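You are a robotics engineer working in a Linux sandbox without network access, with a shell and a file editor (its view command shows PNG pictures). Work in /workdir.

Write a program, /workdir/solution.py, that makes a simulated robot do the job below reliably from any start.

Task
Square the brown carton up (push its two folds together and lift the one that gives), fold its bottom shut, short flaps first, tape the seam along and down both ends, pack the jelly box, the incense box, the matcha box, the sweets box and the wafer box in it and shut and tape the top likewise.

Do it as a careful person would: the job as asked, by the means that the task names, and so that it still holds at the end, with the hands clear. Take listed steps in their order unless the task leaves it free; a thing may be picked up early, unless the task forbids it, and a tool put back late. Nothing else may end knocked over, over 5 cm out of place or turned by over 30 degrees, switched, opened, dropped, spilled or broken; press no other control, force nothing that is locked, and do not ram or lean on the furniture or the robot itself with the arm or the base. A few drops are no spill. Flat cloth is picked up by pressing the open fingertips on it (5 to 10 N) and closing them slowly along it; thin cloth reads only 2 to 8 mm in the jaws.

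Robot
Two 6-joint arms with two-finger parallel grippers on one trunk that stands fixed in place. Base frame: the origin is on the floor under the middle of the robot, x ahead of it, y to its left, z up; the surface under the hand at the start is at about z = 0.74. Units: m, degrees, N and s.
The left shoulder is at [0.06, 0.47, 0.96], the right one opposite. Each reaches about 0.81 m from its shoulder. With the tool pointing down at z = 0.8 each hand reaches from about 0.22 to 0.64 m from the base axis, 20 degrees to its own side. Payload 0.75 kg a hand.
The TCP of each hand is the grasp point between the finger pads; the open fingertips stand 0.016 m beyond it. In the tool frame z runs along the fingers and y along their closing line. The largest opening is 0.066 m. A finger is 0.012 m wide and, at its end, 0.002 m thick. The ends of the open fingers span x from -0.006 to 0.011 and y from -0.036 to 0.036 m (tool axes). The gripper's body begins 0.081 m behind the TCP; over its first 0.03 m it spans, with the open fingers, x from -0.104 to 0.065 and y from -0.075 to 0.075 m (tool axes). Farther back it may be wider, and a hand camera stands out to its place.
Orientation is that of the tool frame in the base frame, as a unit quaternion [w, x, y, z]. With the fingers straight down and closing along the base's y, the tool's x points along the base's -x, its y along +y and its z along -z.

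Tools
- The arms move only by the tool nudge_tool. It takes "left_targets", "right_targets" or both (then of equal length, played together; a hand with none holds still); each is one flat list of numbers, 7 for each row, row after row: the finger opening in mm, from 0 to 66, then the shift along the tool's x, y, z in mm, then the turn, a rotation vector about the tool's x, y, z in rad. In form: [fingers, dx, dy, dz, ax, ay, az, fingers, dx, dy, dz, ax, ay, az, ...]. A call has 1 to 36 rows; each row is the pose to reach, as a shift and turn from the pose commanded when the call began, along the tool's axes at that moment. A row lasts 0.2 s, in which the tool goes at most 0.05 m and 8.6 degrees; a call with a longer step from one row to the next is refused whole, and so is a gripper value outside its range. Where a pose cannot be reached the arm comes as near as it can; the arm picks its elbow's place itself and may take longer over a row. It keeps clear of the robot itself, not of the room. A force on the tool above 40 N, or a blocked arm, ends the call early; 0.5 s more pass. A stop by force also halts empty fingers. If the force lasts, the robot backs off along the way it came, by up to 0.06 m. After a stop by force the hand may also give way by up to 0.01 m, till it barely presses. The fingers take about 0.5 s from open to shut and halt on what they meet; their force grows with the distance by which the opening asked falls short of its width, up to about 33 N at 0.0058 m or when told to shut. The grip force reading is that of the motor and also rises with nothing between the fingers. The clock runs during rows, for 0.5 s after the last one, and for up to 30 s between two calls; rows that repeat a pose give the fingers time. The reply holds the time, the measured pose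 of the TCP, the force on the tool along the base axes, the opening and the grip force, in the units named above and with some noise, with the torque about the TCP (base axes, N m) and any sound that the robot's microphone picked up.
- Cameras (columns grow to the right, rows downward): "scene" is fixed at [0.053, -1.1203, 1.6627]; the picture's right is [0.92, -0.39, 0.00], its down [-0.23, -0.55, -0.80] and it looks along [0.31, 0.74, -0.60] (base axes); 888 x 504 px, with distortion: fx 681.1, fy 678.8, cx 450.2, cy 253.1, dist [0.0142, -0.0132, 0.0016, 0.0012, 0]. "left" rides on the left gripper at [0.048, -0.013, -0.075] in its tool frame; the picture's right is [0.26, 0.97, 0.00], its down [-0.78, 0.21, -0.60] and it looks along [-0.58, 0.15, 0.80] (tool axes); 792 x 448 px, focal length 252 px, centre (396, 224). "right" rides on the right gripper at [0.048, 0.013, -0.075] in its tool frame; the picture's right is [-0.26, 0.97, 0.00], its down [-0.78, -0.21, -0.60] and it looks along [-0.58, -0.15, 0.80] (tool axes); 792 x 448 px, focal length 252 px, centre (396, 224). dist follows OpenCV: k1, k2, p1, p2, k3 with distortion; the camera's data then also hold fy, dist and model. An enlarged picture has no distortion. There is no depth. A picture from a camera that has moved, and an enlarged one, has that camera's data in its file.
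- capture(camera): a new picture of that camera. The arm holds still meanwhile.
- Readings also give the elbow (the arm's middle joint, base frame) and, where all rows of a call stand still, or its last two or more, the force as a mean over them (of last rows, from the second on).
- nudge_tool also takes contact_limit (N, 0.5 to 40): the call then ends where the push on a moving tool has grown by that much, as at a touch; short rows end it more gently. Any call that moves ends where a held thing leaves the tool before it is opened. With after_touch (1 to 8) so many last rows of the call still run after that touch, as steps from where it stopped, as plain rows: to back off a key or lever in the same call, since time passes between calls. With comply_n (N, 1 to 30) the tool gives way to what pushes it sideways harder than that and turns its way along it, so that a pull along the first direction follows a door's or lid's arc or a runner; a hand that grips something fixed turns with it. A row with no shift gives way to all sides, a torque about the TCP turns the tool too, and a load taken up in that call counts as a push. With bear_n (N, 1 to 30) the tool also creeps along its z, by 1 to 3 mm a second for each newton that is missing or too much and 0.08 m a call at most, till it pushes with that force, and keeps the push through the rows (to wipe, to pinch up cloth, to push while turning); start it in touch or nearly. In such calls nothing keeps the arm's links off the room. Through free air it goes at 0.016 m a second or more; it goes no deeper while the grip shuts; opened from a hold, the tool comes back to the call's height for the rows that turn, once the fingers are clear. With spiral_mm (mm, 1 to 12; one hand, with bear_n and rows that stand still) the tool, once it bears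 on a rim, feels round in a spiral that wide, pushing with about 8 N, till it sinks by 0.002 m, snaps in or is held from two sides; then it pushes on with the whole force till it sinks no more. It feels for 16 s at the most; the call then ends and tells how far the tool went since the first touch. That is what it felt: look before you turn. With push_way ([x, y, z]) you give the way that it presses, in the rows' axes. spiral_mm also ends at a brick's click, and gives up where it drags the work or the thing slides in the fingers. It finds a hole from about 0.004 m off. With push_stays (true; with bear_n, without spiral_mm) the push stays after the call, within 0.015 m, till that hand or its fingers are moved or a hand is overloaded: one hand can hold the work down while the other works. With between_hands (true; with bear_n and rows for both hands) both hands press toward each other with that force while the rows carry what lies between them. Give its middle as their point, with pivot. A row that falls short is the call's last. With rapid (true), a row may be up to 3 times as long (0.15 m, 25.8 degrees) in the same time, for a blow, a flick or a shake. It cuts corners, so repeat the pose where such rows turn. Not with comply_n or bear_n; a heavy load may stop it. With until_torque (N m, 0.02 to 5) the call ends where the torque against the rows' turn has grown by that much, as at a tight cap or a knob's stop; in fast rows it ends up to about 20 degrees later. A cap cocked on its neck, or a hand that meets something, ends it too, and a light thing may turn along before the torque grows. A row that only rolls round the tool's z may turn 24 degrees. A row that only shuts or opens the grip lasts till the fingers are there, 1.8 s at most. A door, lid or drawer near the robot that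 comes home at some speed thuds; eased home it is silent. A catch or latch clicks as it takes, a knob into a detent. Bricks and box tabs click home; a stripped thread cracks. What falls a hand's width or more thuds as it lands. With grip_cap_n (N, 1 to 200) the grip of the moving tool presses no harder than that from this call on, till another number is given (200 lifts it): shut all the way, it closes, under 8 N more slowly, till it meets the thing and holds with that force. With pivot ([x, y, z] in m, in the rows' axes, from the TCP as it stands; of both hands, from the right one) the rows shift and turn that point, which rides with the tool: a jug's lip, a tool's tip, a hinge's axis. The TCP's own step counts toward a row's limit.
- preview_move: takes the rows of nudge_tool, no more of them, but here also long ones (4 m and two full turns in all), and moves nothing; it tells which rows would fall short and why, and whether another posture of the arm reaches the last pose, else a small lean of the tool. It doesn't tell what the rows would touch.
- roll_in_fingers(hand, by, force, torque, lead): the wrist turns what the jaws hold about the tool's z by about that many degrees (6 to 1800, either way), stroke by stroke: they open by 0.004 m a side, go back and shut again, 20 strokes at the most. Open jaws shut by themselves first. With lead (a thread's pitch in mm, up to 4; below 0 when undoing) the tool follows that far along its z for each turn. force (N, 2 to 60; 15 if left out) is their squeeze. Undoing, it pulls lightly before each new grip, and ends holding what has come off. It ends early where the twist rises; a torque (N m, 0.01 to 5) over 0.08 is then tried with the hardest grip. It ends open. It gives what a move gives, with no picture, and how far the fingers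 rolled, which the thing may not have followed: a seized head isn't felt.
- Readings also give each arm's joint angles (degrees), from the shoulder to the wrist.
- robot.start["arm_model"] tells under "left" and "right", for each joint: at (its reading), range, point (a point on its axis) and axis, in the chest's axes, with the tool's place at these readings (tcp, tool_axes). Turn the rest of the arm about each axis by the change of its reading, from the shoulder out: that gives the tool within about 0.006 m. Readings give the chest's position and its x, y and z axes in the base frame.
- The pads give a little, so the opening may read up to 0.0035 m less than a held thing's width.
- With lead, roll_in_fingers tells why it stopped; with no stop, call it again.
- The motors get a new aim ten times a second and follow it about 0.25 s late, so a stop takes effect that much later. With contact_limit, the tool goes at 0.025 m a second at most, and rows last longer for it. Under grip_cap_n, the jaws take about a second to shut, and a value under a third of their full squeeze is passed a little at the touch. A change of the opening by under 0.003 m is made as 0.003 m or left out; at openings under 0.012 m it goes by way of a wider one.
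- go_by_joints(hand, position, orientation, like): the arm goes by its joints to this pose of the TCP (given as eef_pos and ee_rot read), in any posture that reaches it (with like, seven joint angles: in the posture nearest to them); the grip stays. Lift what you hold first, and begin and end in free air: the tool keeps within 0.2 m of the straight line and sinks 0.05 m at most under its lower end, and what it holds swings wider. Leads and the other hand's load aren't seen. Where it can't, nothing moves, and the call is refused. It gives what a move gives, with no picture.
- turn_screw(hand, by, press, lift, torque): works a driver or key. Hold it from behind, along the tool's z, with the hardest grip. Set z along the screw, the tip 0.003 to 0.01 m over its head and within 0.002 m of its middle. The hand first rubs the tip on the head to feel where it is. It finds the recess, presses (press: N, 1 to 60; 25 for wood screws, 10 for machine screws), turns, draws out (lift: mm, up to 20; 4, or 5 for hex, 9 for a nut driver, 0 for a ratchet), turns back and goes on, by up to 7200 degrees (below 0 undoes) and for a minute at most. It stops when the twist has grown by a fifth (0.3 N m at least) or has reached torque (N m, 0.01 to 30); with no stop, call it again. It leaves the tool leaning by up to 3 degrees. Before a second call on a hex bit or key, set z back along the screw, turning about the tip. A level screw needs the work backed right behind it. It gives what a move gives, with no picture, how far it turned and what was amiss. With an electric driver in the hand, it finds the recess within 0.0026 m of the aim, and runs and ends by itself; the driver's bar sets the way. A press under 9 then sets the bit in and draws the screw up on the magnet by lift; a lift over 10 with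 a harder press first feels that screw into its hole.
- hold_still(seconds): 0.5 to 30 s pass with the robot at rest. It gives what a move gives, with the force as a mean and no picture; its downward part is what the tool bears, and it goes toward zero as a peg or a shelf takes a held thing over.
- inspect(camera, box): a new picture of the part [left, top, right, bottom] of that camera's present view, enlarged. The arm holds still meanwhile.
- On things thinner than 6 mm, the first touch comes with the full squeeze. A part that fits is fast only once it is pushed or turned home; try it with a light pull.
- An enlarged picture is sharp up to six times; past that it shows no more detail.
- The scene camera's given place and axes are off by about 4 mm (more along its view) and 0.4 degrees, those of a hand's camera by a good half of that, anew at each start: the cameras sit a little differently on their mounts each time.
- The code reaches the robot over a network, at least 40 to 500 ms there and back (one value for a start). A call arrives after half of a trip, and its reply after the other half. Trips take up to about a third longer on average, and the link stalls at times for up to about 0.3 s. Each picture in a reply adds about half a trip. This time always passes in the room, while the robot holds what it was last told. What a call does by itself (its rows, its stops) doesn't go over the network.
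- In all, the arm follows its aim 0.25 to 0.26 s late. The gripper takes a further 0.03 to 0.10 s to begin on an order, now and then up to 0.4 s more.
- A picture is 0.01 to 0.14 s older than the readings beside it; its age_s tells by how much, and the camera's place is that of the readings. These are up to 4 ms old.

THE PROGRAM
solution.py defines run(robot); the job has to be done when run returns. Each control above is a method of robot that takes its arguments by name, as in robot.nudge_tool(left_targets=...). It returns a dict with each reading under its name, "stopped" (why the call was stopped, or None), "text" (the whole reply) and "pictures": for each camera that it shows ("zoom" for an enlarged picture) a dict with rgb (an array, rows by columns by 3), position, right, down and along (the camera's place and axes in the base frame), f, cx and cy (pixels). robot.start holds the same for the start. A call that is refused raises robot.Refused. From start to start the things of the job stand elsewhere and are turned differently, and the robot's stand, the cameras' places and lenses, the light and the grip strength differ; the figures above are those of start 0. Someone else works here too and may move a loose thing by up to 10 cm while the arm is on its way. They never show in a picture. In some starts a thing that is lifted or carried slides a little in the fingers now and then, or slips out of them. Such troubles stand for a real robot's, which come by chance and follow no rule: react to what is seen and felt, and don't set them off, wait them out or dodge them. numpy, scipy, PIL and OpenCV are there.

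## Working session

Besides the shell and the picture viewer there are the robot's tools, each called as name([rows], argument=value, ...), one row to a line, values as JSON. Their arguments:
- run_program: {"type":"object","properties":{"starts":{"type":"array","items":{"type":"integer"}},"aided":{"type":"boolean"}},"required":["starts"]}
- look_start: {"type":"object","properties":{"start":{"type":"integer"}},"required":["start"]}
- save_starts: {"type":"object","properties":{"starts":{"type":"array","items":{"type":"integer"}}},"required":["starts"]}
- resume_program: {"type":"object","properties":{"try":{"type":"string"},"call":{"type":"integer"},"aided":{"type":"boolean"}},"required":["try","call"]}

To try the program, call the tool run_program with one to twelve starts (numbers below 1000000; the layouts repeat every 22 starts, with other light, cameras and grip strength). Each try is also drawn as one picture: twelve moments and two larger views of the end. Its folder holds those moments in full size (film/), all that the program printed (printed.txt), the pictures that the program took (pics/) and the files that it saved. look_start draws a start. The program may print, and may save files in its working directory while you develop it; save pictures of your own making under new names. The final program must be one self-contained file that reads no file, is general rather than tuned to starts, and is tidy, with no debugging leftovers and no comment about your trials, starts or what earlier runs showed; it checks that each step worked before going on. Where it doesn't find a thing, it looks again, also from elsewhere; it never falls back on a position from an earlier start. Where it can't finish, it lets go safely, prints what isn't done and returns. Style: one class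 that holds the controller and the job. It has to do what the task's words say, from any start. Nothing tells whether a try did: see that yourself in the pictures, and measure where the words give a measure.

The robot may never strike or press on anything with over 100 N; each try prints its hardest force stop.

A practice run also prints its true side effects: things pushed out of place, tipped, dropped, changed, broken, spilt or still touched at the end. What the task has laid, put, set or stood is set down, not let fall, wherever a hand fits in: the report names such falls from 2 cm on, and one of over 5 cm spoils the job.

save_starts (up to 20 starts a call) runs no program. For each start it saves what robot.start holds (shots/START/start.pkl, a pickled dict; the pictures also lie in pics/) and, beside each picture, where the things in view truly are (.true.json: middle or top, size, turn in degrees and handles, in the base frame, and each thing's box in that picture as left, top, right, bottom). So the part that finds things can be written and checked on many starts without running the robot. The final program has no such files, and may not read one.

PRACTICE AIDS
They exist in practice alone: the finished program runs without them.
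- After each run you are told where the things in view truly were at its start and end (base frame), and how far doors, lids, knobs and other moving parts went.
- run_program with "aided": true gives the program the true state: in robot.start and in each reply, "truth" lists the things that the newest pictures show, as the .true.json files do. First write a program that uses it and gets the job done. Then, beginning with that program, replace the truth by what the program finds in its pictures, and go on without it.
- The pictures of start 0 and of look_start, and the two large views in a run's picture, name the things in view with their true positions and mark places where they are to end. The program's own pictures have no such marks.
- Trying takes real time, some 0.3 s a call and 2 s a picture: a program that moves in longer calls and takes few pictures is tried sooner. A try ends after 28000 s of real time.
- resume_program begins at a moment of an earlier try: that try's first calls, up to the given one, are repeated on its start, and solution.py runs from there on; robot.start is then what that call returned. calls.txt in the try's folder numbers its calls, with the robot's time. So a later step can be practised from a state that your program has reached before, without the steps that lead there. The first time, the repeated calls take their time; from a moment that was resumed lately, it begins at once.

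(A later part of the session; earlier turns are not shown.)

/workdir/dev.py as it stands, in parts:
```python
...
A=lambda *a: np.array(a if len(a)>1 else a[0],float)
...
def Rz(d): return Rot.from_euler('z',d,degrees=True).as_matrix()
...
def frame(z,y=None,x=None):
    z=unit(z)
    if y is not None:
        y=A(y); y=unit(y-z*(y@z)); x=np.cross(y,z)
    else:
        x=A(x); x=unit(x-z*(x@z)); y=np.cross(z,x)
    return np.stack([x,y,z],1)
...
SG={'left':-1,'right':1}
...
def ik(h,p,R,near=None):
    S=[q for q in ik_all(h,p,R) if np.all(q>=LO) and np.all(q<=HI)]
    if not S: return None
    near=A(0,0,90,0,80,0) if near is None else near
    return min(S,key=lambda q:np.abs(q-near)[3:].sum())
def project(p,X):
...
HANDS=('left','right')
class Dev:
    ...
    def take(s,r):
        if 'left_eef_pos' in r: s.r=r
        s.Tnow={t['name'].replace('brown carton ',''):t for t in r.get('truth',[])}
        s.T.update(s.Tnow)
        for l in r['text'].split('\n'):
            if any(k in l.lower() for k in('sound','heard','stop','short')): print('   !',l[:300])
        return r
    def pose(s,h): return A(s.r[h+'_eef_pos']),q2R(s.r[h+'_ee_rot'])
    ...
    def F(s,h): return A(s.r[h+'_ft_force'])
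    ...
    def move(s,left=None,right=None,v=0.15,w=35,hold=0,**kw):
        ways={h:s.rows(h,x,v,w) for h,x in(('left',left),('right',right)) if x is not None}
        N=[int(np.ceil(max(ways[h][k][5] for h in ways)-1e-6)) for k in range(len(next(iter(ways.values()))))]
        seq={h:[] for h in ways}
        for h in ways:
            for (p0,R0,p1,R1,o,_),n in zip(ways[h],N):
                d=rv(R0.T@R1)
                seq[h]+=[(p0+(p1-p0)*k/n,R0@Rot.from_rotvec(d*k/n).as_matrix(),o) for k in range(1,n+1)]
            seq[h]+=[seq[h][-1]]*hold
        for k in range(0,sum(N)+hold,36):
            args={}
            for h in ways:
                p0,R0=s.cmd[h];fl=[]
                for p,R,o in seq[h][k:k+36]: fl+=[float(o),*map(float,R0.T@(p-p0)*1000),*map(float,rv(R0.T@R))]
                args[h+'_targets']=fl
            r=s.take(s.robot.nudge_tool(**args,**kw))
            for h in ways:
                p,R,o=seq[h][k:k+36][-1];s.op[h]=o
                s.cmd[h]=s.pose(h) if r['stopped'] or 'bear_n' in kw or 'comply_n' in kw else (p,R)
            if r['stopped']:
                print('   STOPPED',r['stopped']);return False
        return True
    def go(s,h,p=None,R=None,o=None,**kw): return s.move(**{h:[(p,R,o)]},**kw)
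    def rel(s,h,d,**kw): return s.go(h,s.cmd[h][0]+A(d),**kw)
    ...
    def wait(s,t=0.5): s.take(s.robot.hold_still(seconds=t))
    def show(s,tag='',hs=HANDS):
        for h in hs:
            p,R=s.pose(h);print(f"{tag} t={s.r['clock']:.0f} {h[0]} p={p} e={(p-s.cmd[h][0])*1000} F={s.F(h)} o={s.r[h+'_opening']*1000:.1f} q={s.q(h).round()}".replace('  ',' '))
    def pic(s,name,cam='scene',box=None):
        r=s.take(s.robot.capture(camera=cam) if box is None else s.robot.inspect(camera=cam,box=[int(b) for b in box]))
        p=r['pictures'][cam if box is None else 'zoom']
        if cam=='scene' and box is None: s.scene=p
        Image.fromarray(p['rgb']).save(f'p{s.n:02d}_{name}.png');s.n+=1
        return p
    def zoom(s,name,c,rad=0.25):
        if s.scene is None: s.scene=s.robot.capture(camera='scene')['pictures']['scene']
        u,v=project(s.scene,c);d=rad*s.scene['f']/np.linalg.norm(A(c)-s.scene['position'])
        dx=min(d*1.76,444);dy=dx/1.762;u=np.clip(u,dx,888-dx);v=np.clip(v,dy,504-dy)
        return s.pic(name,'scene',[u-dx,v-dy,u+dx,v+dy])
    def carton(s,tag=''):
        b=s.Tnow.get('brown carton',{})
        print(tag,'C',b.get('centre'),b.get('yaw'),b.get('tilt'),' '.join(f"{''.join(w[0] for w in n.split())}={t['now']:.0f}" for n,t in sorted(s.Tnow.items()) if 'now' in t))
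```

View /workdir/v/a.png

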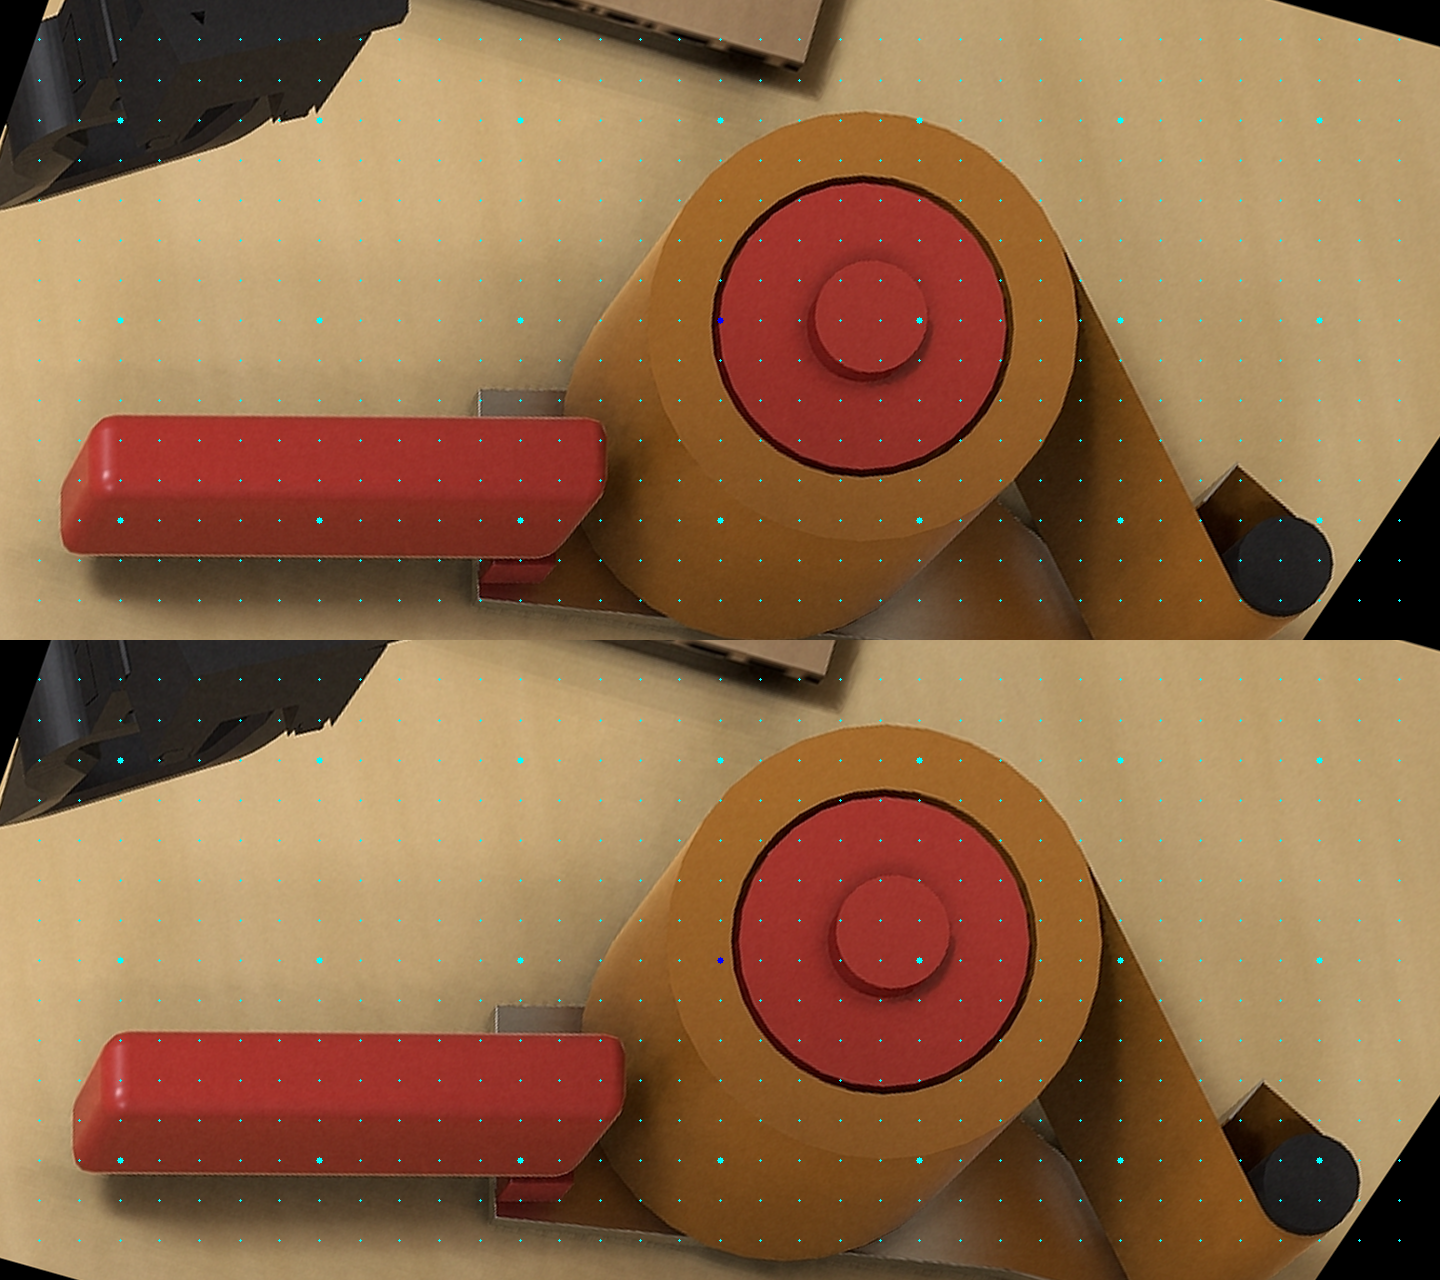

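```bash
cd /workdir
cat > solution.py <<'E'
import sys;sys.path.insert(0,'/workdir')
from dev import *
def run(robot):
    d=Dev(robot)
    c=A(0.426,-0.128,0.74);u=Rz(-98)@A(1,0,0);Z=A(0,0,1);v=np.cross(Z,u)
    RL=frame(u*np.sin(np.radians(35))-Z*np.cos(np.radians(35)),v)
    RR=frame(-u*np.sin(np.radians(25))-Z*np.cos(np.radians(25)),-v)
    a=c-0.13*u;b=c+0.28*u
    tl=lambda p:p-RL[:,2]*0.016
    tr=lambda p:p-RR[:,2]*0.016
    print(ik('left',tl(a),RL),ik('right',tr(b),RR))
    d.move(left=[(tl(a)+0.15*Z,RL),(tl(a)+0.035*Z,RL)],right=[(tr(b)+0.15*Z,RR),(tr(b)+0.035*Z,RR)],hold=1)
    d.show('above')
    for h in HANDS:
        d.rel(h,-0.05*Z,v=0.03,contact_limit=5);d.show('touch',[h])
    d.zoom('touch',c+0.07*u+0.05*Z,0.2)
    d.rel('left',0.02*u+0.003*Z,v=0.03);d.rel('right',-0.02*u+0.003*Z,v=0.03)
    d.show('in');d.carton()
    for k in range(3):
        d.rel('right',-0.007*u,v=0.03);d.show('in');d.carton()
    d.zoom('push',c+0.07*u+0.05*Z,0.2)
    b0=d.cmd['right'][0]
    for th in (5,10,20,30,45,60,75,90,100):
        d.go('right',b0+0.15*(u*(np.cos(np.radians(th))-1)+Z*np.sin(np.radians(th))*(1 if th<25 else 0.9)),v=0.05);d.show(th);d.carton()
        if th in (20,60,100): d.zoom('arc',c+0.07*u+0.05*Z,0.2)
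    d.move(left=[(d.cmd['left'][0]-0.05*u+0.05*Z,)],right=[(d.cmd['right'][0]+0.1*u+0.05*Z,)],v=0.04)
    d.carton();d.wait(3);d.carton();d.zoom('end',c+0.07*u+0.05*Z,0.2)
E
```

```text
(no output)
```

run_program(starts=[8], aided=true)

```text
start 8: the program ran to its end; ended at 37 s after 25 calls; force stops 0; side effects: none; picture: runs/006_start8/film.png
truly, at the start (base frame, m): brown carton middle [0.426, -0.128, 0.742], turned -98.0 degrees; jelly box middle [0.347, 0.07, 0.756], turned -83.0 degrees; brown carton inside top [0.382, -0.122, 0.818], turned -98.0 degrees; incense box middle [0.429, 0.1, 0.754], turned -92.0 degrees; matcha box middle [0.618, 0.038, 0.759], turned 87.0 degrees; sweets box middle [0.495, 0.241, 0.756], turned -131.0 degrees; wafer box middle [0.618, 0.15, 0.758], turned 24.0 degrees; brown carton left bottom flap middle [0.347, -0.081, 0.748], turned to 0.0 degrees (shut 90.0, open 0.0); brown carton front bottom flap middle [0.338, -0.116, 0.742], turned to 0.0 degrees (shut 90.0, open 0.0); brown carton left wall middle [0.431, -0.094, 0.748], turned to 2.0 degrees (shut 90.0, open 0.0); brown carton back bottom flap middle [0.316, -0.264, 0.751], turned to 0.0 degrees (shut 90.0, open 0.0); brown carton back wall middle [0.404, -0.277, 0.751], turned to 178.0 degrees (shut 90.0, open 0.0); brown carton right bottom flap middle [0.315, -0.299, 0.744], turned to -0.0 degrees (shut 90.0, open 0.0); brown carton left top flap middle [0.515, -0.106, 0.748], turned to 0.0 degrees (shut 90.0, open 0.0); brown carton front top flap middle [0.514, -0.141, 0.742], turned to 0.0 degrees (shut 90.0, open 0.0); brown carton right wall middle [0.399, -0.312, 0.744], turned to 2.0 degrees (shut 90.0, open 0.0)
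truly, at the end (base frame, m): brown carton middle [0.426, -0.128, 0.742], turned -98.0 degrees; jelly box middle [0.347, 0.07, 0.756], turned -83.0 degrees; brown carton inside top [0.382, -0.122, 0.818], turned -98.0 degrees; incense box middle [0.429, 0.1, 0.754], turned -92.0 degrees; matcha box middle [0.618, 0.038, 0.759], turned 87.0 degrees; sweets box middle [0.495, 0.241, 0.756], turned -131.0 degrees; wafer box middle [0.618, 0.15, 0.758], turned 24.0 degrees; brown carton left wall middle [0.431, -0.094, 0.748], turned to 2.0 degrees (shut 90.0, open 0.0); brown carton left bottom flap middle [0.347, -0.081, 0.748], turned to 0.0 degrees (shut 90.0, open 0.0); brown carton left top flap middle [0.515, -0.106, 0.748], turned to 0.0 degrees (shut 90.0, open 0.0); brown carton front bottom flap middle [0.338, -0.116, 0.742], turned to 0.0 degrees (shut 90.0, open 0.0); brown carton front top flap middle [0.514, -0.141, 0.742], turned to 0.0 degrees (shut 90.0, open 0.0); brown carton back wall middle [0.404, -0.277, 0.751], turned to 178.0 degrees (shut 90.0, open 0.0); brown carton right wall middle [0.399, -0.312, 0.744], turned to 2.0 degrees (shut 90.0, open 0.0); brown carton back top flap middle [0.492, -0.289, 0.751], turned to 0.0 degrees (shut 90.0, open 0.0); brown carton back bottom flap middle [0.316, -0.264, 0.751], turned to 0.0 degrees (shut 90.0, open 0.0)
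truly, parts that move: brown carton left bottom flap turns from 90 (shut) to 0 (open) degrees: 0 at the start, 0 to 0 on the way, 0 at the end; brown carton front bottom flap turns from 90 (shut) to 0 (open) degrees: 0 at the start, 0 to 0 on the way, 0 at the end; brown carton left wall turns from 90 (shut) to 0 (open) degrees: 2 at the start, 2 to 2 on the way, 2 at the end; brown carton back bottom flap turns from 90 (shut) to 0 (open) degrees: 0 at the start, 0 to 0 on the way, 0 at the end; brown carton back wall turns from 90 (shut) to 0 (open) degrees: 178 at the start, 178 to 178 on the way, 178 at the end; brown carton right bottom flap turns from 90 (shut) to 0 (open) degrees: -0 at the start, -0 to -0 on the way, -0 at the end; brown carton left top flap turns from 90 (shut) to 0 (open) degrees: 0 at the start, 0 to 0 on the way, 0 at the end; brown carton front top flap turns from 90 (shut) to 0 (open) degrees: 0 at the start, 0 to 0 on the way, 0 at the end
bbf=0 btf=0 bw=178 lbf=0 ltf=0 lw=2 rbf=-0 rtf=-0 rw=2
20 t=19 l p=[ 0.4425 -0.0096 0.7767] e=[2.2835 1.1054 5.  ] F=[-7.3 6.3 2.7] o=66.1 q=[ 43. 54. 64. 40. 47. -80.]
20 t=19 r p=[ 0.3907 -0.363  0.8382] e=[-4.5651 -2.9591 -5.803 ] F=[-1.5 0. -8.1] o=66.1 q=[  4.  12. 126.  37.  44. -106.]
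 C [0.426, -0.128, 0.742] -98.0 0 bbf=0 bw=178 fbf=0 lbf=0 ltf=0 lw=2 rbf=-0 rtf=-0 rw=2
30 t=20 l p=[ 0.4424 -0.0098 0.7765] e=[2.1835 0.9054 4.8  ] F=[-6.6 5.6 2. ] o=66.1 q=[ 43. 55. 64. 40. 47. -80.]
30 t=20 r p=[ 0.3926 -0.3515 0.8543] e=[-4.2029 -2.4016 -5.9  ] F=[-2.6 0. -7.7] o=66.1 q=[  6.  10. 125.  36.  45. -101.]
 C [0.426, -0.128, 0.742] -98.0 0 bbf=0 bw=178 fbf=0 lbf=0 ltf=0 lw=2 rbf=-0 rtf=-0 rw=2
45 t=22 l p=[ 0.4424 -0.0098 0.7764] e=[2.1835 0.9054 4.7  ] F=[-6.1 5.4 2.1] o=66.1 q=[ 43. 55. 64. 40. 47. -80.]
45 t=22 r p=[ 0.3968 -0.3285 0.8813] e=[-3.3205 -3.0074 -6.8594] F=[-0.7 -0.7 -6.8] o=66.1 q=[ 10.  7. 121. 33. 48. -93.]
 C [0.426, -0.128, 0.742] -98.0 0 bw=178 fbf=0 ftf=0 lbf=0 ltf=0 lw=2 rbf=-0 rtf=-0 rw=2
60 t=24 l p=[ 0.4423 -0.0099 0.7762] e=[2.0835 0.8054 4.5  ] F=[-5.8 5.1 2.4] o=66.1 q=[ 43. 55. 64. 40. 47. -80.]
60 t=24 r p=[ 0.4014 -0.2977 0.9026] e=[-3.0441 -2.9711 -7.0134] F=[-1.6 -1.2 -7.7] o=66.1 q=[ 15.  7. 117. 30. 51. -85.]
 C [0.426, -0.128, 0.742] -98.0 0 bbf=0 bw=178 fbf=0 ftf=0 lbf=0 ltf=0 lw=2 rbf=-0 rw=2
75 t=26 l p=[ 0.4422 -0.0099 0.776 ] e=[1.9835 0.8054 4.3  ] F=[-5.  5.2 2.3] o=66.1 q=[ 43. 55. 64. 40. 47. -80.]
75 t=26 r p=[ 0.4081 -0.2616 0.9251] e=[-1.379 -2.6962 2.  ] F=[-9.6 -3.5 -2.8] o=66.1 q=[ 20.  7. 112. 28. 51. -78.]
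 C [0.426, -0.128, 0.742] -98.0 0 bbf=0 btf=0 bw=178 fbf=0 ftf=0 lbf=0 ltf=0 lw=2 rw=2
90 t=27 l p=[ 0.4421 -0.0097 0.7759] e=[1.8835 1.0054 4.2  ] F=[-5.1 4.4 2.4] o=66.1 q=[ 43. 55. 64. 40. 47. -80.]
90 t=27 r p=[ 0.4131 -0.2238 0.9316] e=[-1.7821 -3.3412 3.9  ] F=[-9.9 -4.5 -1.3] o=66.1 q=[ 26.  9. 107. 27. 51. -71.]
 C [0.426, -0.128, 0.742] -98.0 0 bbf=0 btf=0 bw=178 fbf=0 ftf=0 lbf=0 ltf=0 lw=2 rw=2
100 t=29 l p=[ 0.442 -0.0098 0.7757] e=[1.7835 0.9054 4.  ] F=[-3.6 4.1 2.4] o=66.1 q=[ 43. 55. 64. 40. 47. -80.]
100 t=29 r p=[ 0.4165 -0.1988 0.9293] e=[-2.0071 -4.1349 3.651 ] F=[-10.3 -7.3 -0.8] o=66.1 q=[ 29. 12. 104. 26. 51. -68.]
 C [0.426, -0.128, 0.742] -98.0 0 bbf=0 btf=0 bw=178 fbf=0 ftf=0 lbf=0 ltf=0 lw=2 rw=2
 C [0.426, -0.128, 0.742] -98.0 0 bbf=0 btf=0 bw=178 fbf=0 ftf=0 lbf=0 ltf=0 lw=2 rw=2
 C [0.426, -0.128, 0.742] -98.0 0 bbf=0 btf=0 bw=178 fbf=0 ftf=0 lbf=0 ltf=0 lw=2 rw=2
```

```bash
cd /workdir; ./vw 3 600
```

```text
/workdir/runs/006_start8 6
```

View /workdir/v/a.png

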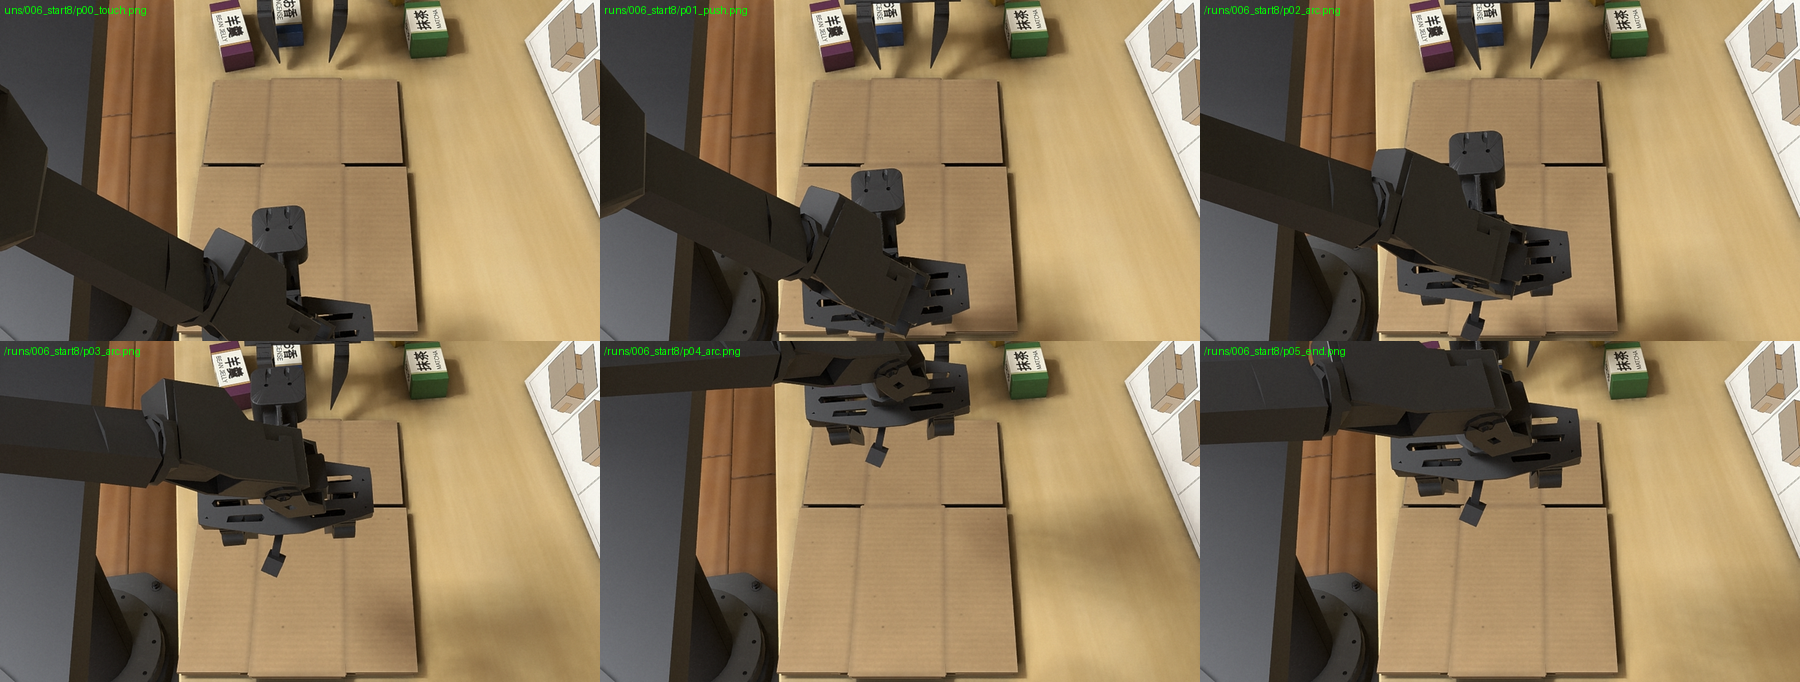

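```bash
cd /workdir; head -16 runs/006_start8/printed.txt | cut -c1-330
```

```text
[ 40.8231  55.1542  68.3786  43.3234  44.6288 -85.6513] [  -4.6539   25.5658  128.2985   48.2103   34.4615 -129.0002]
above t=5 l p=[0.446 0.0069 0.794 ] e=[ 0.6303 -2.9228 5.8936] F=[ 2. -1.2 4.2] o=66.1 q=[ 41. 51. 68. 41. 48. -82.]
above t=5 r p=[ 0.3897 -0.4092 0.7945] e=[3.6095 2.7711 4.9991] F=[ 3.7 -0.2 5.5] o=66.1 q=[ -4.  19. 128.  43.  39. -122.]
   ! stopped in row 5 (left hand): the force on the tool changed by as much as was asked; the commanded pose now lies on the row's line, as far along as the tool got
   STOPPED stopped in row 5 (left hand): the force on the tool changed by as much as was asked; the commanded pose now lies on the row's line, as far along as the tool got
touch t=6 l p=[0.443 0.0091 0.7687] e=[0. 0. 0.] F=[ 3.6 -3.4 -3.5] o=66.1 q=[ 41. 53. 68. 42. 46. -84.]
   ! stopped in row 3 (right hand): the force on the tool changed by as much as was asked; the commanded pose now lies on the row's line, as far along as the tool got
   STOPPED stopped in row 3 (right hand): the force on the tool changed by as much as was asked; the commanded pose now lies on the row's line, as far along as the tool got
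touch t=8 r p=[ 0.3883 -0.4096 0.7897] e=[0. 0. 0.] F=[-1.6 0.6 -4.1] o=66.1 q=[ -4.  19. 128.  43.  39. -123.]
in t=11 l p=[ 0.4422 -0.0087 0.7767] e=[1.9835 2.0054 5.  ] F=[-12.4 11.6  4. ] o=66.1 q=[ 43. 54. 65. 40. 47. -80.]
in t=11 r p=[ 0.3863 -0.3904 0.7902] e=[-4.7835 -0.6054 -2.5  ] F=[-0.6 -1.4 -5.6] o=66.1 q=[ -1.  19. 128.  44.  38. -120.]
 C [0.426, -0.128, 0.742] -98.0 0 bbf=0 btf=0 bw=178 lbf=0 ltf=0 lw=2 rbf=-0 rtf=-0 rw=2
in t=12 l p=[ 0.4422 -0.0089 0.7767] e=[1.9835 1.8054 5.  ] F=[-12.1 11.4  2.8] o=66.1 q=[ 43. 54. 65. 40. 47. -80.]
in t=12 r p=[ 0.3872 -0.3831 0.7911] e=[-4.8577 -0.2372 -1.6  ] F=[-4.1 -1.6 -2.7] o=66.1 q=[  0.  19. 128.  44.  38. -118.]
 C [0.426, -0.128, 0.742] -98.0 0 bbf=0 btf=0 bw=178 lbf=0 ltf=0 lw=2 rbf=-0 rtf=-0 rw=2
in t=14 l p=[ 0.4425 -0.0091 0.7768] e=[2.2835 1.6054 5.1  ] F=[-11.  10.3  3.5] o=66.1 q=[ 43. 54. 64. 40. 47. -80.]
```

```bash
cd /workdir; cat > an1.py <<'E'
from dev import *
import pickle,itertools
from scipy.optimize import least_squares
for i in range(40):
    s=pickle.load(open(f'shots/{i}/start.pkl','rb'))
    for h in HANDS:
        p=s['pictures'][h]
        T=[t for t in json.load(open(f'shots/{i}/pics/000_{h}.true.json'))['things'] if t['name'].endswith('box') and 'box' in t and min(t['box'][:2])>1 and t['box'][2]<790 and t['box'][3]<446]
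        if len(T)<4: continue
        C=[np.array(list(itertools.product([-.5,.5],repeat=3)))*t['size']@Rz(t['yaw']).T+t['centre'] for t in T]
        tcp=A(s[h+'_eef_pos'])
        def res(x):
            R=Rot.from_rotvec(x[:3]).as_matrix()
            q=dict(p,position=tcp+R@(p['position']-tcp)+x[3:],right=R@p['right'],down=R@p['down'],along=R@p['along'])
            o=[]
            for t,c in zip(T,C):
                uv=project(q,c);o+=list(np.r_[uv.min(0),uv.max(0)]-t['box'])
            return np.array(o)
        r=least_squares(res,np.zeros(6))
        q=np.delete(A(s[h+'_joint angles']),2)
        Rq=Rz(SG[h]*q[0])
        print(i,h[0],len(T),'rot(radial,pitch,z)',np.degrees(Rq.T@r.x[:3]).round(1),'tcp',(Rq.T@r.x[3:]*1000).round(0),'rms %.2f'%np.sqrt(np.mean(r.fun**2)),q.round())
E
python3 an1.py
```

```text
0 l 5 rot(radial,pitch,z) [ 2.   2.8 -2. ] tcp [ 6.  4. -1.] rms 0.71 [ 62.  29.  51.   0. 101.  62.]
1 l 4 rot(radial,pitch,z) [ 4.7  0.1 -0.2] tcp [  1. -12.   1.] rms 4.65 [ 62.  29.  46.   0. 105.  62.]
2 l 5 rot(radial,pitch,z) [ 1.8  5.9 -1.5] tcp [ 22. -17.  11.] rms 6.30 [ 67.  54.  26.   0. 101.  67.]
3 r 4 rot(radial,pitch,z) [ 3.7 -6.2 -5.2] tcp [-61.  26. -18.] rms 9.66 [  8. -20. 107.  -0.  93.   8.]
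4 l 5 rot(radial,pitch,z) [-2.6 -0.3 -1.1] tcp [-1.  2.  3.] rms 0.38 [ 58.  49.  26.   0. 106.  58.]
5 l 5 rot(radial,pitch,z) [-6.8 -2.2  0. ] tcp [-29.  28.  17.] rms 4.40 [51. 10. 75. -0. 95. 50.]
6 l 5 rot(radial,pitch,z) [-2.9 -0.5  1. ] tcp [ 3. -3. 15.] rms 2.59 [52. 20. 74.  0. 87. 52.]
7 l 4 rot(radial,pitch,z) [-4.5 -1.4  1.8] tcp [-9. -1.  6.] rms 1.78 [55. 33. 56.  0. 92. 55.]
8 l 5 rot(radial,pitch,z) [-0.6 -0.8  0.1] tcp [ 3. -7.  6.] rms 0.59 [51. 11. 82.  0. 88. 51.]
9 l 5 rot(radial,pitch,z) [ 0.1 -6.1 -1.5] tcp [-34.   3.   8.] rms 5.02 [ 63.  36.  36.   0. 109.  63.]
9 r 4 rot(radial,pitch,z) [ 2.6 -0.6  9.5] tcp [ 17. -43.   5.] rms 14.32 [40.  3. 86.  0. 91. 40.]
11 l 5 rot(radial,pitch,z) [-12.8 -14.2  -1.2] tcp [-88.  78. -11.] rms 6.57 [ 62.  26.  54.   0. 100.  62.]
12 l 5 rot(radial,pitch,z) [-2.2 -0.8 -5.9] tcp [-2. -0.  2.] rms 0.72 [54. 25. 69.  0. 87. 54.]
13 l 5 rot(radial,pitch,z) [-2.4 -2.5 -4.4] tcp [  4. -12.  10.] rms 0.86 [53. 20. 67. -0. 93. 52.]
14 l 5 rot(radial,pitch,z) [-0.8  0.9 -3.6] tcp [-4.  8.  8.] rms 2.42 [53. 21. 67.  0. 93. 53.]
15 l 5 rot(radial,pitch,z) [-1.   0.3 -2.4] tcp [-2.  3. 12.] rms 2.49 [56. 34. 53.  0. 94. 56.]
16 l 4 rot(radial,pitch,z) [-1.5  2.8  1.4] tcp [ 4. -1.  0.] rms 0.72 [55. 32. 59.  0. 90. 55.]
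18 l 5 rot(radial,pitch,z) [-1.7  8.8  2.2] tcp [16. -5. 10.] rms 10.72 [54. 28. 62.  0. 90. 54.]
19 l 5 rot(radial,pitch,z) [ 2.4  0.8 -2. ] tcp [-3. 12. -2.] rms 0.50 [60. 13. 70.  0. 97. 60.]
20 l 4 rot(radial,pitch,z) [2.5 4.5 4. ] tcp [22. -8. -0.] rms 4.04 [56. 36. 50.  0. 95. 56.]
22 l 4 rot(radial,pitch,z) [ 1.9  2.4 -2.2] tcp [ 3.  2. -1.] rms 0.47 [55. 30. 58.  0. 93. 54.]
24 l 5 rot(radial,pitch,z) [-1.1  0.6 -1.2] tcp [ 1. -2.  3.] rms 1.67 [66. 48. 37.  0. 96. 66.]
27 l 5 rot(radial,pitch,z) [-1.8  2.5  2. ] tcp [ 4. -1.  9.] rms 0.97 [53. 20. 69.  0. 92. 52.]
28 l 4 rot(radial,pitch,z) [-50.7  11.  -14.9] tcp [ 43. 260.  42.] rms 9.22 [43. 18. 82.  0. 81. 43.]
29 l 5 rot(radial,pitch,z) [-3.6 -0.7  1.4] tcp [-5.  2.  2.] rms 0.40 [ 64.  47.  16.   0. 117.  64.]
30 l 5 rot(radial,pitch,z) [-0.9 -1.3  0.1] tcp [ 1. -2.  2.] rms 0.34 [51. 12. 77.  0. 92. 51.]
31 l 5 rot(radial,pitch,z) [-2.6 -8.8 -3.3] tcp [-52.  19.  10.] rms 8.32 [ 62.  27.  53.   0. 101.  62.]
32 l 5 rot(radial,pitch,z) [-6.7 -2.1 -2.2] tcp [-32.  41.  50.] rms 7.54 [51. 11. 78.  0. 91. 51.]
34 l 5 rot(radial,pitch,z) [-3.  -1.2 -6.4] tcp [-4.  2.  2.] rms 0.89 [53. 23. 70.  0. 88. 53.]
35 l 5 rot(radial,pitch,z) [-0.9 -0.8 -4.8] tcp [ 14. -17.   4.] rms 2.41 [54. 25. 63. -0. 93. 54.]
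36 l 5 rot(radial,pitch,z) [ 0.4  1.4 -3.1] tcp [1. 4. 0.] rms 0.34 [61. 20. 64.  0. 96. 61.]
37 l 5 rot(radial,pitch,z) [-0.4  1.8 -2.1] tcp [ 2.  3. 12.] rms 2.20 [ 56.  37.  43.   0. 100.  56.]
38 l 4 rot(radial,pitch,z) [-1.7  3.1  0.8] tcp [ 9. -1.  3.] rms 1.06 [ 56.  37.  42.   0. 102.  56.]
39 l 5 rot(radial,pitch,z) [-3.2  1.1  1.5] tcp [-7. 13.  6.] rms 1.49 [ 56.  37.  41.   0. 103.  56.]
```

```bash
cd /workdir
python3 - <<'E'
s=open('/workdir/dev.py').read()
s=s.replace("""        for l in r['text'].split('\\n'):
            if any(k in l.lower() for k in('sound','heard','stop','short')): print('   !',l[:300])""","""        for l in r['text'].split('\\n'):
            if any(k in l.lower() for k in('sound','heard','stop','short')): print('   !',l[:200])""")
s=s.replace("print('   STOPPED',r['stopped']);return False","return False")
s=s.replace("""print(f"{tag} t={s.r['clock']:.0f} {h[0]} p={p} e={(p-s.cmd[h][0])*1000} F={s.F(h)} o={s.r[h+'_opening']*1000:.1f} q={s.q(h).round()}".replace('  ',' '))""","""print(f"{tag} {h[0]} p={fm(p*1000)} e={fm((p-s.cmd[h][0])*1000)} F={fm(s.F(h))} o={s.r[h+'_opening']*1000:.0f}"+(f" q={fm(s.q(h))}" if q else ''))""")
s=s.replace("def show(s,tag='',hs=HANDS):","def show(s,tag='',hs=HANDS,q=False):")
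s=s.replace("HANDS=(","fm=lambda v,n=0:'None' if v is None else ','.join(f'{x:.{n}f}' for x in v)\nZ=A(0,0,1)\nsind=lambda x:np.sin(np.radians(x));cosd=lambda x:np.cos(np.radians(x))\nHANDS=(")
s=s.replace("""print(tag,'C',b.get('centre'),b.get('yaw'),b.get('tilt'),' '.join(f"{''.join(w[0] for w in n.split())}={t['now']:.0f}" for n,t in sorted(s.Tnow.items()) if 'now' in t))""","""print(tag,'C',b.get('centre'),b.get('yaw'),b.get('tilt'),' '.join(f"{''.join(w[0] for w in n.split()[:2])}={t['now']:.0f}" for n,t in sorted(s.Tnow.items()) if 'now' in t and (abs(t['now'])>0.5 or 'wall' in n)))""")
open('/workdir/dev.py','w').write(s)
E
cat > solution.py <<'E'
import sys;sys.path.insert(0,'/workdir')
from dev import *
def run(robot):
    d=Dev(robot)
    c=A(0.426,-0.128,0.74);u=Rz(-98)@A(1,0,0);v=np.cross(Z,u)
    RL=frame(u*sind(35)-Z*cosd(35),v)
    RR=frame(-u*sind(25)-Z*cosd(25),-v)
    a=c-0.13*u;b=c+0.28*u
    tl=lambda p:p-RL[:,2]*0.016
    tr=lambda p:p-RR[:,2]*0.016
    d.move(left=[(tl(a)+0.15*Z,RL),(tl(a)+0.02*Z,RL)],right=[(tr(b)+0.15*Z,RR),(tr(b)+0.02*Z,RR)],hold=1)
    d.show('above')
    for k in range(3):
        d.move(left=[(d.cmd['left'][0]-0.011*Z,)],right=[(d.cmd['right'][0]-0.011*Z,)],v=0.03);d.show('dn')
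    d.move(left=[(d.cmd['left'][0]+0.005*Z,)],right=[(d.cmd['right'][0]+0.005*Z,)],v=0.03)
    d.move(left=[(d.cmd['left'][0]+0.02*u,)],right=[(d.cmd['right'][0]-0.02*u,)],v=0.03)
    d.show('in');d.carton()
    for k in range(2):
        d.rel('right',-0.008*u,v=0.03);d.show('in');d.carton()
    d.pic('push','right');d.pic('push','left')
    b0=d.cmd['right'][0]
    for th in (5,10,20,30,45,60,75,90,100):
        d.go('right',b0+0.15*(u*(cosd(th)-1)+Z*sind(th)*(1 if th<25 else 0.9)),v=0.05);d.show(th,['right']);d.carton()
        if th in (20,60,100): d.zoom('arc',c+0.07*u+0.05*Z,0.2)
    d.move(left=[(d.cmd['left'][0]-0.05*u+0.05*Z,)],right=[(d.cmd['right'][0]+0.1*u+0.05*Z,)],v=0.04)
    d.carton();d.wait(3);d.carton();d.zoom('end',c+0.07*u+0.05*Z,0.2)
E
```

```text
(no output)
```

run_program(starts=[8], aided=true)

```text
start 8: the program ran to its end; ended at 35 s after 25 calls; force stops 1, the hardest at 54 N; side effects: none; picture: runs/007_start8/film.png
truly, at the start (base frame, m): brown carton middle [0.426, -0.128, 0.742], turned -98.0 degrees; jelly box middle [0.347, 0.07, 0.756], turned -83.0 degrees; brown carton inside top [0.382, -0.122, 0.818], turned -98.0 degrees; incense box middle [0.429, 0.1, 0.754], turned -92.0 degrees; matcha box middle [0.618, 0.038, 0.759], turned 87.0 degrees; sweets box middle [0.495, 0.241, 0.756], turned -131.0 degrees; wafer box middle [0.618, 0.15, 0.758], turned 24.0 degrees; brown carton left bottom flap middle [0.347, -0.081, 0.748], turned to 0.0 degrees (shut 90.0, open 0.0); brown carton front bottom flap middle [0.338, -0.116, 0.742], turned to 0.0 degrees (shut 90.0, open 0.0); brown carton left wall middle [0.431, -0.094, 0.748], turned to 2.0 degrees (shut 90.0, open 0.0); brown carton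 back bottom flap middle [0.316, -0.264, 0.751], turned to 0.0 degrees (shut 90.0, open 0.0); brown carton back wall middle [0.404, -0.277, 0.751], turned to 178.0 degrees (shut 90.0, open 0.0); brown carton right bottom flap middle [0.315, -0.299, 0.744], turned to -0.0 degrees (shut 90.0, open 0.0); brown carton left top flap middle [0.515, -0.106, 0.748], turned to 0.0 degrees (shut 90.0, open 0.0); brown carton front top flap middle [0.514, -0.141, 0.742], turned to 0.0 degrees (shut 90.0, open 0.0); brown carton right wall middle [0.399, -0.312, 0.744], turned to 2.0 degrees (shut 90.0, open 0.0)
truly, at the end (base frame, m): brown carton middle [0.421, -0.098, 0.742], turned -93.0 degrees; jelly box middle [0.347, 0.071, 0.756], turned -83.0 degrees; brown carton inside top [0.377, -0.096, 0.818], turned -93.0 degrees; incense box middle [0.429, 0.1, 0.754], turned -92.0 degrees; matcha box middle [0.618, 0.038, 0.759], turned 87.0 degrees; sweets box middle [0.495, 0.241, 0.756], turned -131.0 degrees; wafer box middle [0.618, 0.15, 0.758], turned 24.0 degrees; brown carton left wall middle [0.423, -0.063, 0.748], turned to 2.0 degrees (shut 90.0, open 0.0); brown carton left top flap middle [0.508, -0.067, 0.748], turned to 0.0 degrees (shut 90.0, open 0.0); brown carton left bottom flap middle [0.338, -0.058, 0.748], turned to -0.0 degrees (shut 90.0, open 0.0); brown carton front top flap middle [0.51, -0.103, 0.742], turned to 0.0 degrees (shut 90.0, open 0.0); brown carton front bottom flap middle [0.333, -0.093, 0.742], turned to 0.0 degrees (shut 90.0, open 0.0); brown carton back wall middle [0.413, -0.248, 0.751], turned to 178.0 degrees (shut 90.0, open 0.0); brown carton right wall middle [0.411, -0.283, 0.744], turned to 2.0 degrees (shut 90.0, open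 0.0); brown carton right bottom flap middle [0.327, -0.278, 0.744], turned to -0.0 degrees (shut 90.0, open 0.0); brown carton back bottom flap middle [0.325, -0.243, 0.751], turned to 0.0 degrees (shut 90.0, open 0.0)
truly, parts that move: brown carton left bottom flap turns from 90 (shut) to 0 (open) degrees: 0 at the start, 0 to 0 on the way, -0 at the end; brown carton front bottom flap turns from 90 (shut) to 0 (open) degrees: 0 at the start, 0 to 0 on the way, 0 at the end; brown carton left wall turns from 90 (shut) to 0 (open) degrees: 2 at the start, 2 to 2 on the way, 2 at the end; brown carton back bottom flap turns from 90 (shut) to 0 (open) degrees: 0 at the start, 0 to 0 on the way, 0 at the end; brown carton back wall turns from 90 (shut) to 0 (open) degrees: 178 at the start, 178 to 178 on the way, 178 at the end; brown carton right bottom flap turns from 90 (shut) to 0 (open) degrees: -0 at the start, -0 to -0 on the way, -0 at the end; brown carton left top flap turns from 90 (shut) to 0 (open) degrees: 0 at the start, 0 to 0 on the way, 0 at the end; brown carton front top flap turns from 90 (shut) to 0 (open) degrees: 0 at the start, 0 to 0 on the way, 0 at the end
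=66
dn l p=445,8,768 e=-1,-2,6 F=-2,3,4 o=66
dn r p=389,-409,768 e=3,3,5 F=2,-0,5 o=66
dn l p=444,9,758 e=-1,-1,6 F=-9,9,8 o=66
dn r p=389,-409,761 e=3,3,9 F=-5,-6,20 o=66
   ! stops so far: 1, the hardest at 54 N
   ! stopped in row 2 (right hand): the force on the tool passed its limit at 54 N (the readings are from after the stop); the commanded pose is now the measured one
dn l p=445,8,757 e=0,0,0 F=-3,4,2 o=66
dn r p=389,-409,761 e=0,0,0 F=0,-2,6 o=66
   ! stops so far: 1, the hardest at 54 N
   ! stops so far: 1, the hardest at 54 N
in l p=444,-10,768 e=2,1,6 F=-14,13,4 o=66
in r p=387,-391,762 e=-4,-1,-5 F=-1,-0,-3 o=66
 C [0.424, -0.118, 0.742] -96.0 0 bw=178 lw=2 rw=2
   ! stops so far: 1, the hardest at 54 N
in l p=444,-11,768 e=2,1,6 F=-13,13,4 o=66
in r p=387,-383,762 e=-6,-1,-4 F=-2,-2,-3 o=66
 C [0.423, -0.111, 0.742] -95.0 0 bw=178 lw=2 rw=2
   ! stops so far: 1, the hardest at 54 N
in l p=444,-11,768 e=3,1,6 F=-13,12,4 o=66
in r p=388,-375,762 e=-6,-2,-4 F=-5,-2,-2 o=66
 C [0.422, -0.103, 0.742] -94.0 0 bw=178 lw=2 rw=2
   ! stops so far: 1, the hardest at 54 N
5 r p=388,-374,770 e=-5,-1,-9 F=-0,-0,-9 o=66
 C [0.422, -0.103, 0.742] -94.0 0 bw=178 lw=2 rw=2
   ! stops so far: 1, the hardest at 54 N
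10 r p=389,-372,784 e=-5,-1,-8 F=0,-1,-7 o=66
 C [0.422, -0.103, 0.742] -94.0 0 bw=178 lw=2 rw=2
   ! stops so far: 1, the hardest at 54 N
20 r p=389,-366,808 e=-6,-2,-10 F=-3,-2,-9 o=66
 C [0.422, -0.103, 0.742] -94.0 0 bw=178 lw=2 rw=2
   ! stops so far: 1, the hardest at 54 N
30 r p=390,-355,824 e=-7,-2,-10 F=-3,-1,-9 o=66
 C [0.422, -0.103, 0.742] -94.0 0 bw=178 lw=2 rw=2
   ! stops so far: 1, the hardest at 54 N
45 r p=394,-332,851 e=-6,-2,-11 F=-2,0,-9 o=66
 C [0.422, -0.103, 0.742] -94.0 0 bw=178 lw=2 rw=2
   ! stops so far: 1, the hardest at 54 N
60 r p=399,-302,871 e=-5,-3,-13 F=-2,-0,-9 o=66
 C [0.422, -0.103, 0.742] -94.0 0 bw=178 lw=2 rw=2
   ! stops so far: 1, the hardest at 54 N
75 r p=405,-267,890 e=-4,-4,-7 F=-5,-2,-5 o=66
 C [0.422, -0.103, 0.742] -94.0 0 bw=178 lw=2 rw=2
   ! stops so far: 1, the hardest at 54 N
90 r p=410,-228,900 e=-4,-3,-1 F=-10,-6,1 o=66
 C [0.422, -0.103, 0.742] -94.0 0 bw=178 lw=2 rw=2
   ! stops so far: 1, the hardest at 54 N
100 r p=414,-202,898 e=-4,-2,-2 F=-10,-6,0 o=66
 C [0.422, -0.103, 0.742] -94.0 0 bw=178 lw=2 rw=2
   ! stops so far: 1, the hardest at 54 N
 C [0.421, -0.098, 0.742] -93.0 0 bw=178 lw=2 rw=2
   ! stops so far: 1, the hardest at 54 N
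 C [0.421, -0.098, 0.742] -93.0 0 bw=178 lw=2 rw=2
```

```bash
cd /workdir; ./vw 3 600
```

```text
/workdir/runs/007_start8 6
```

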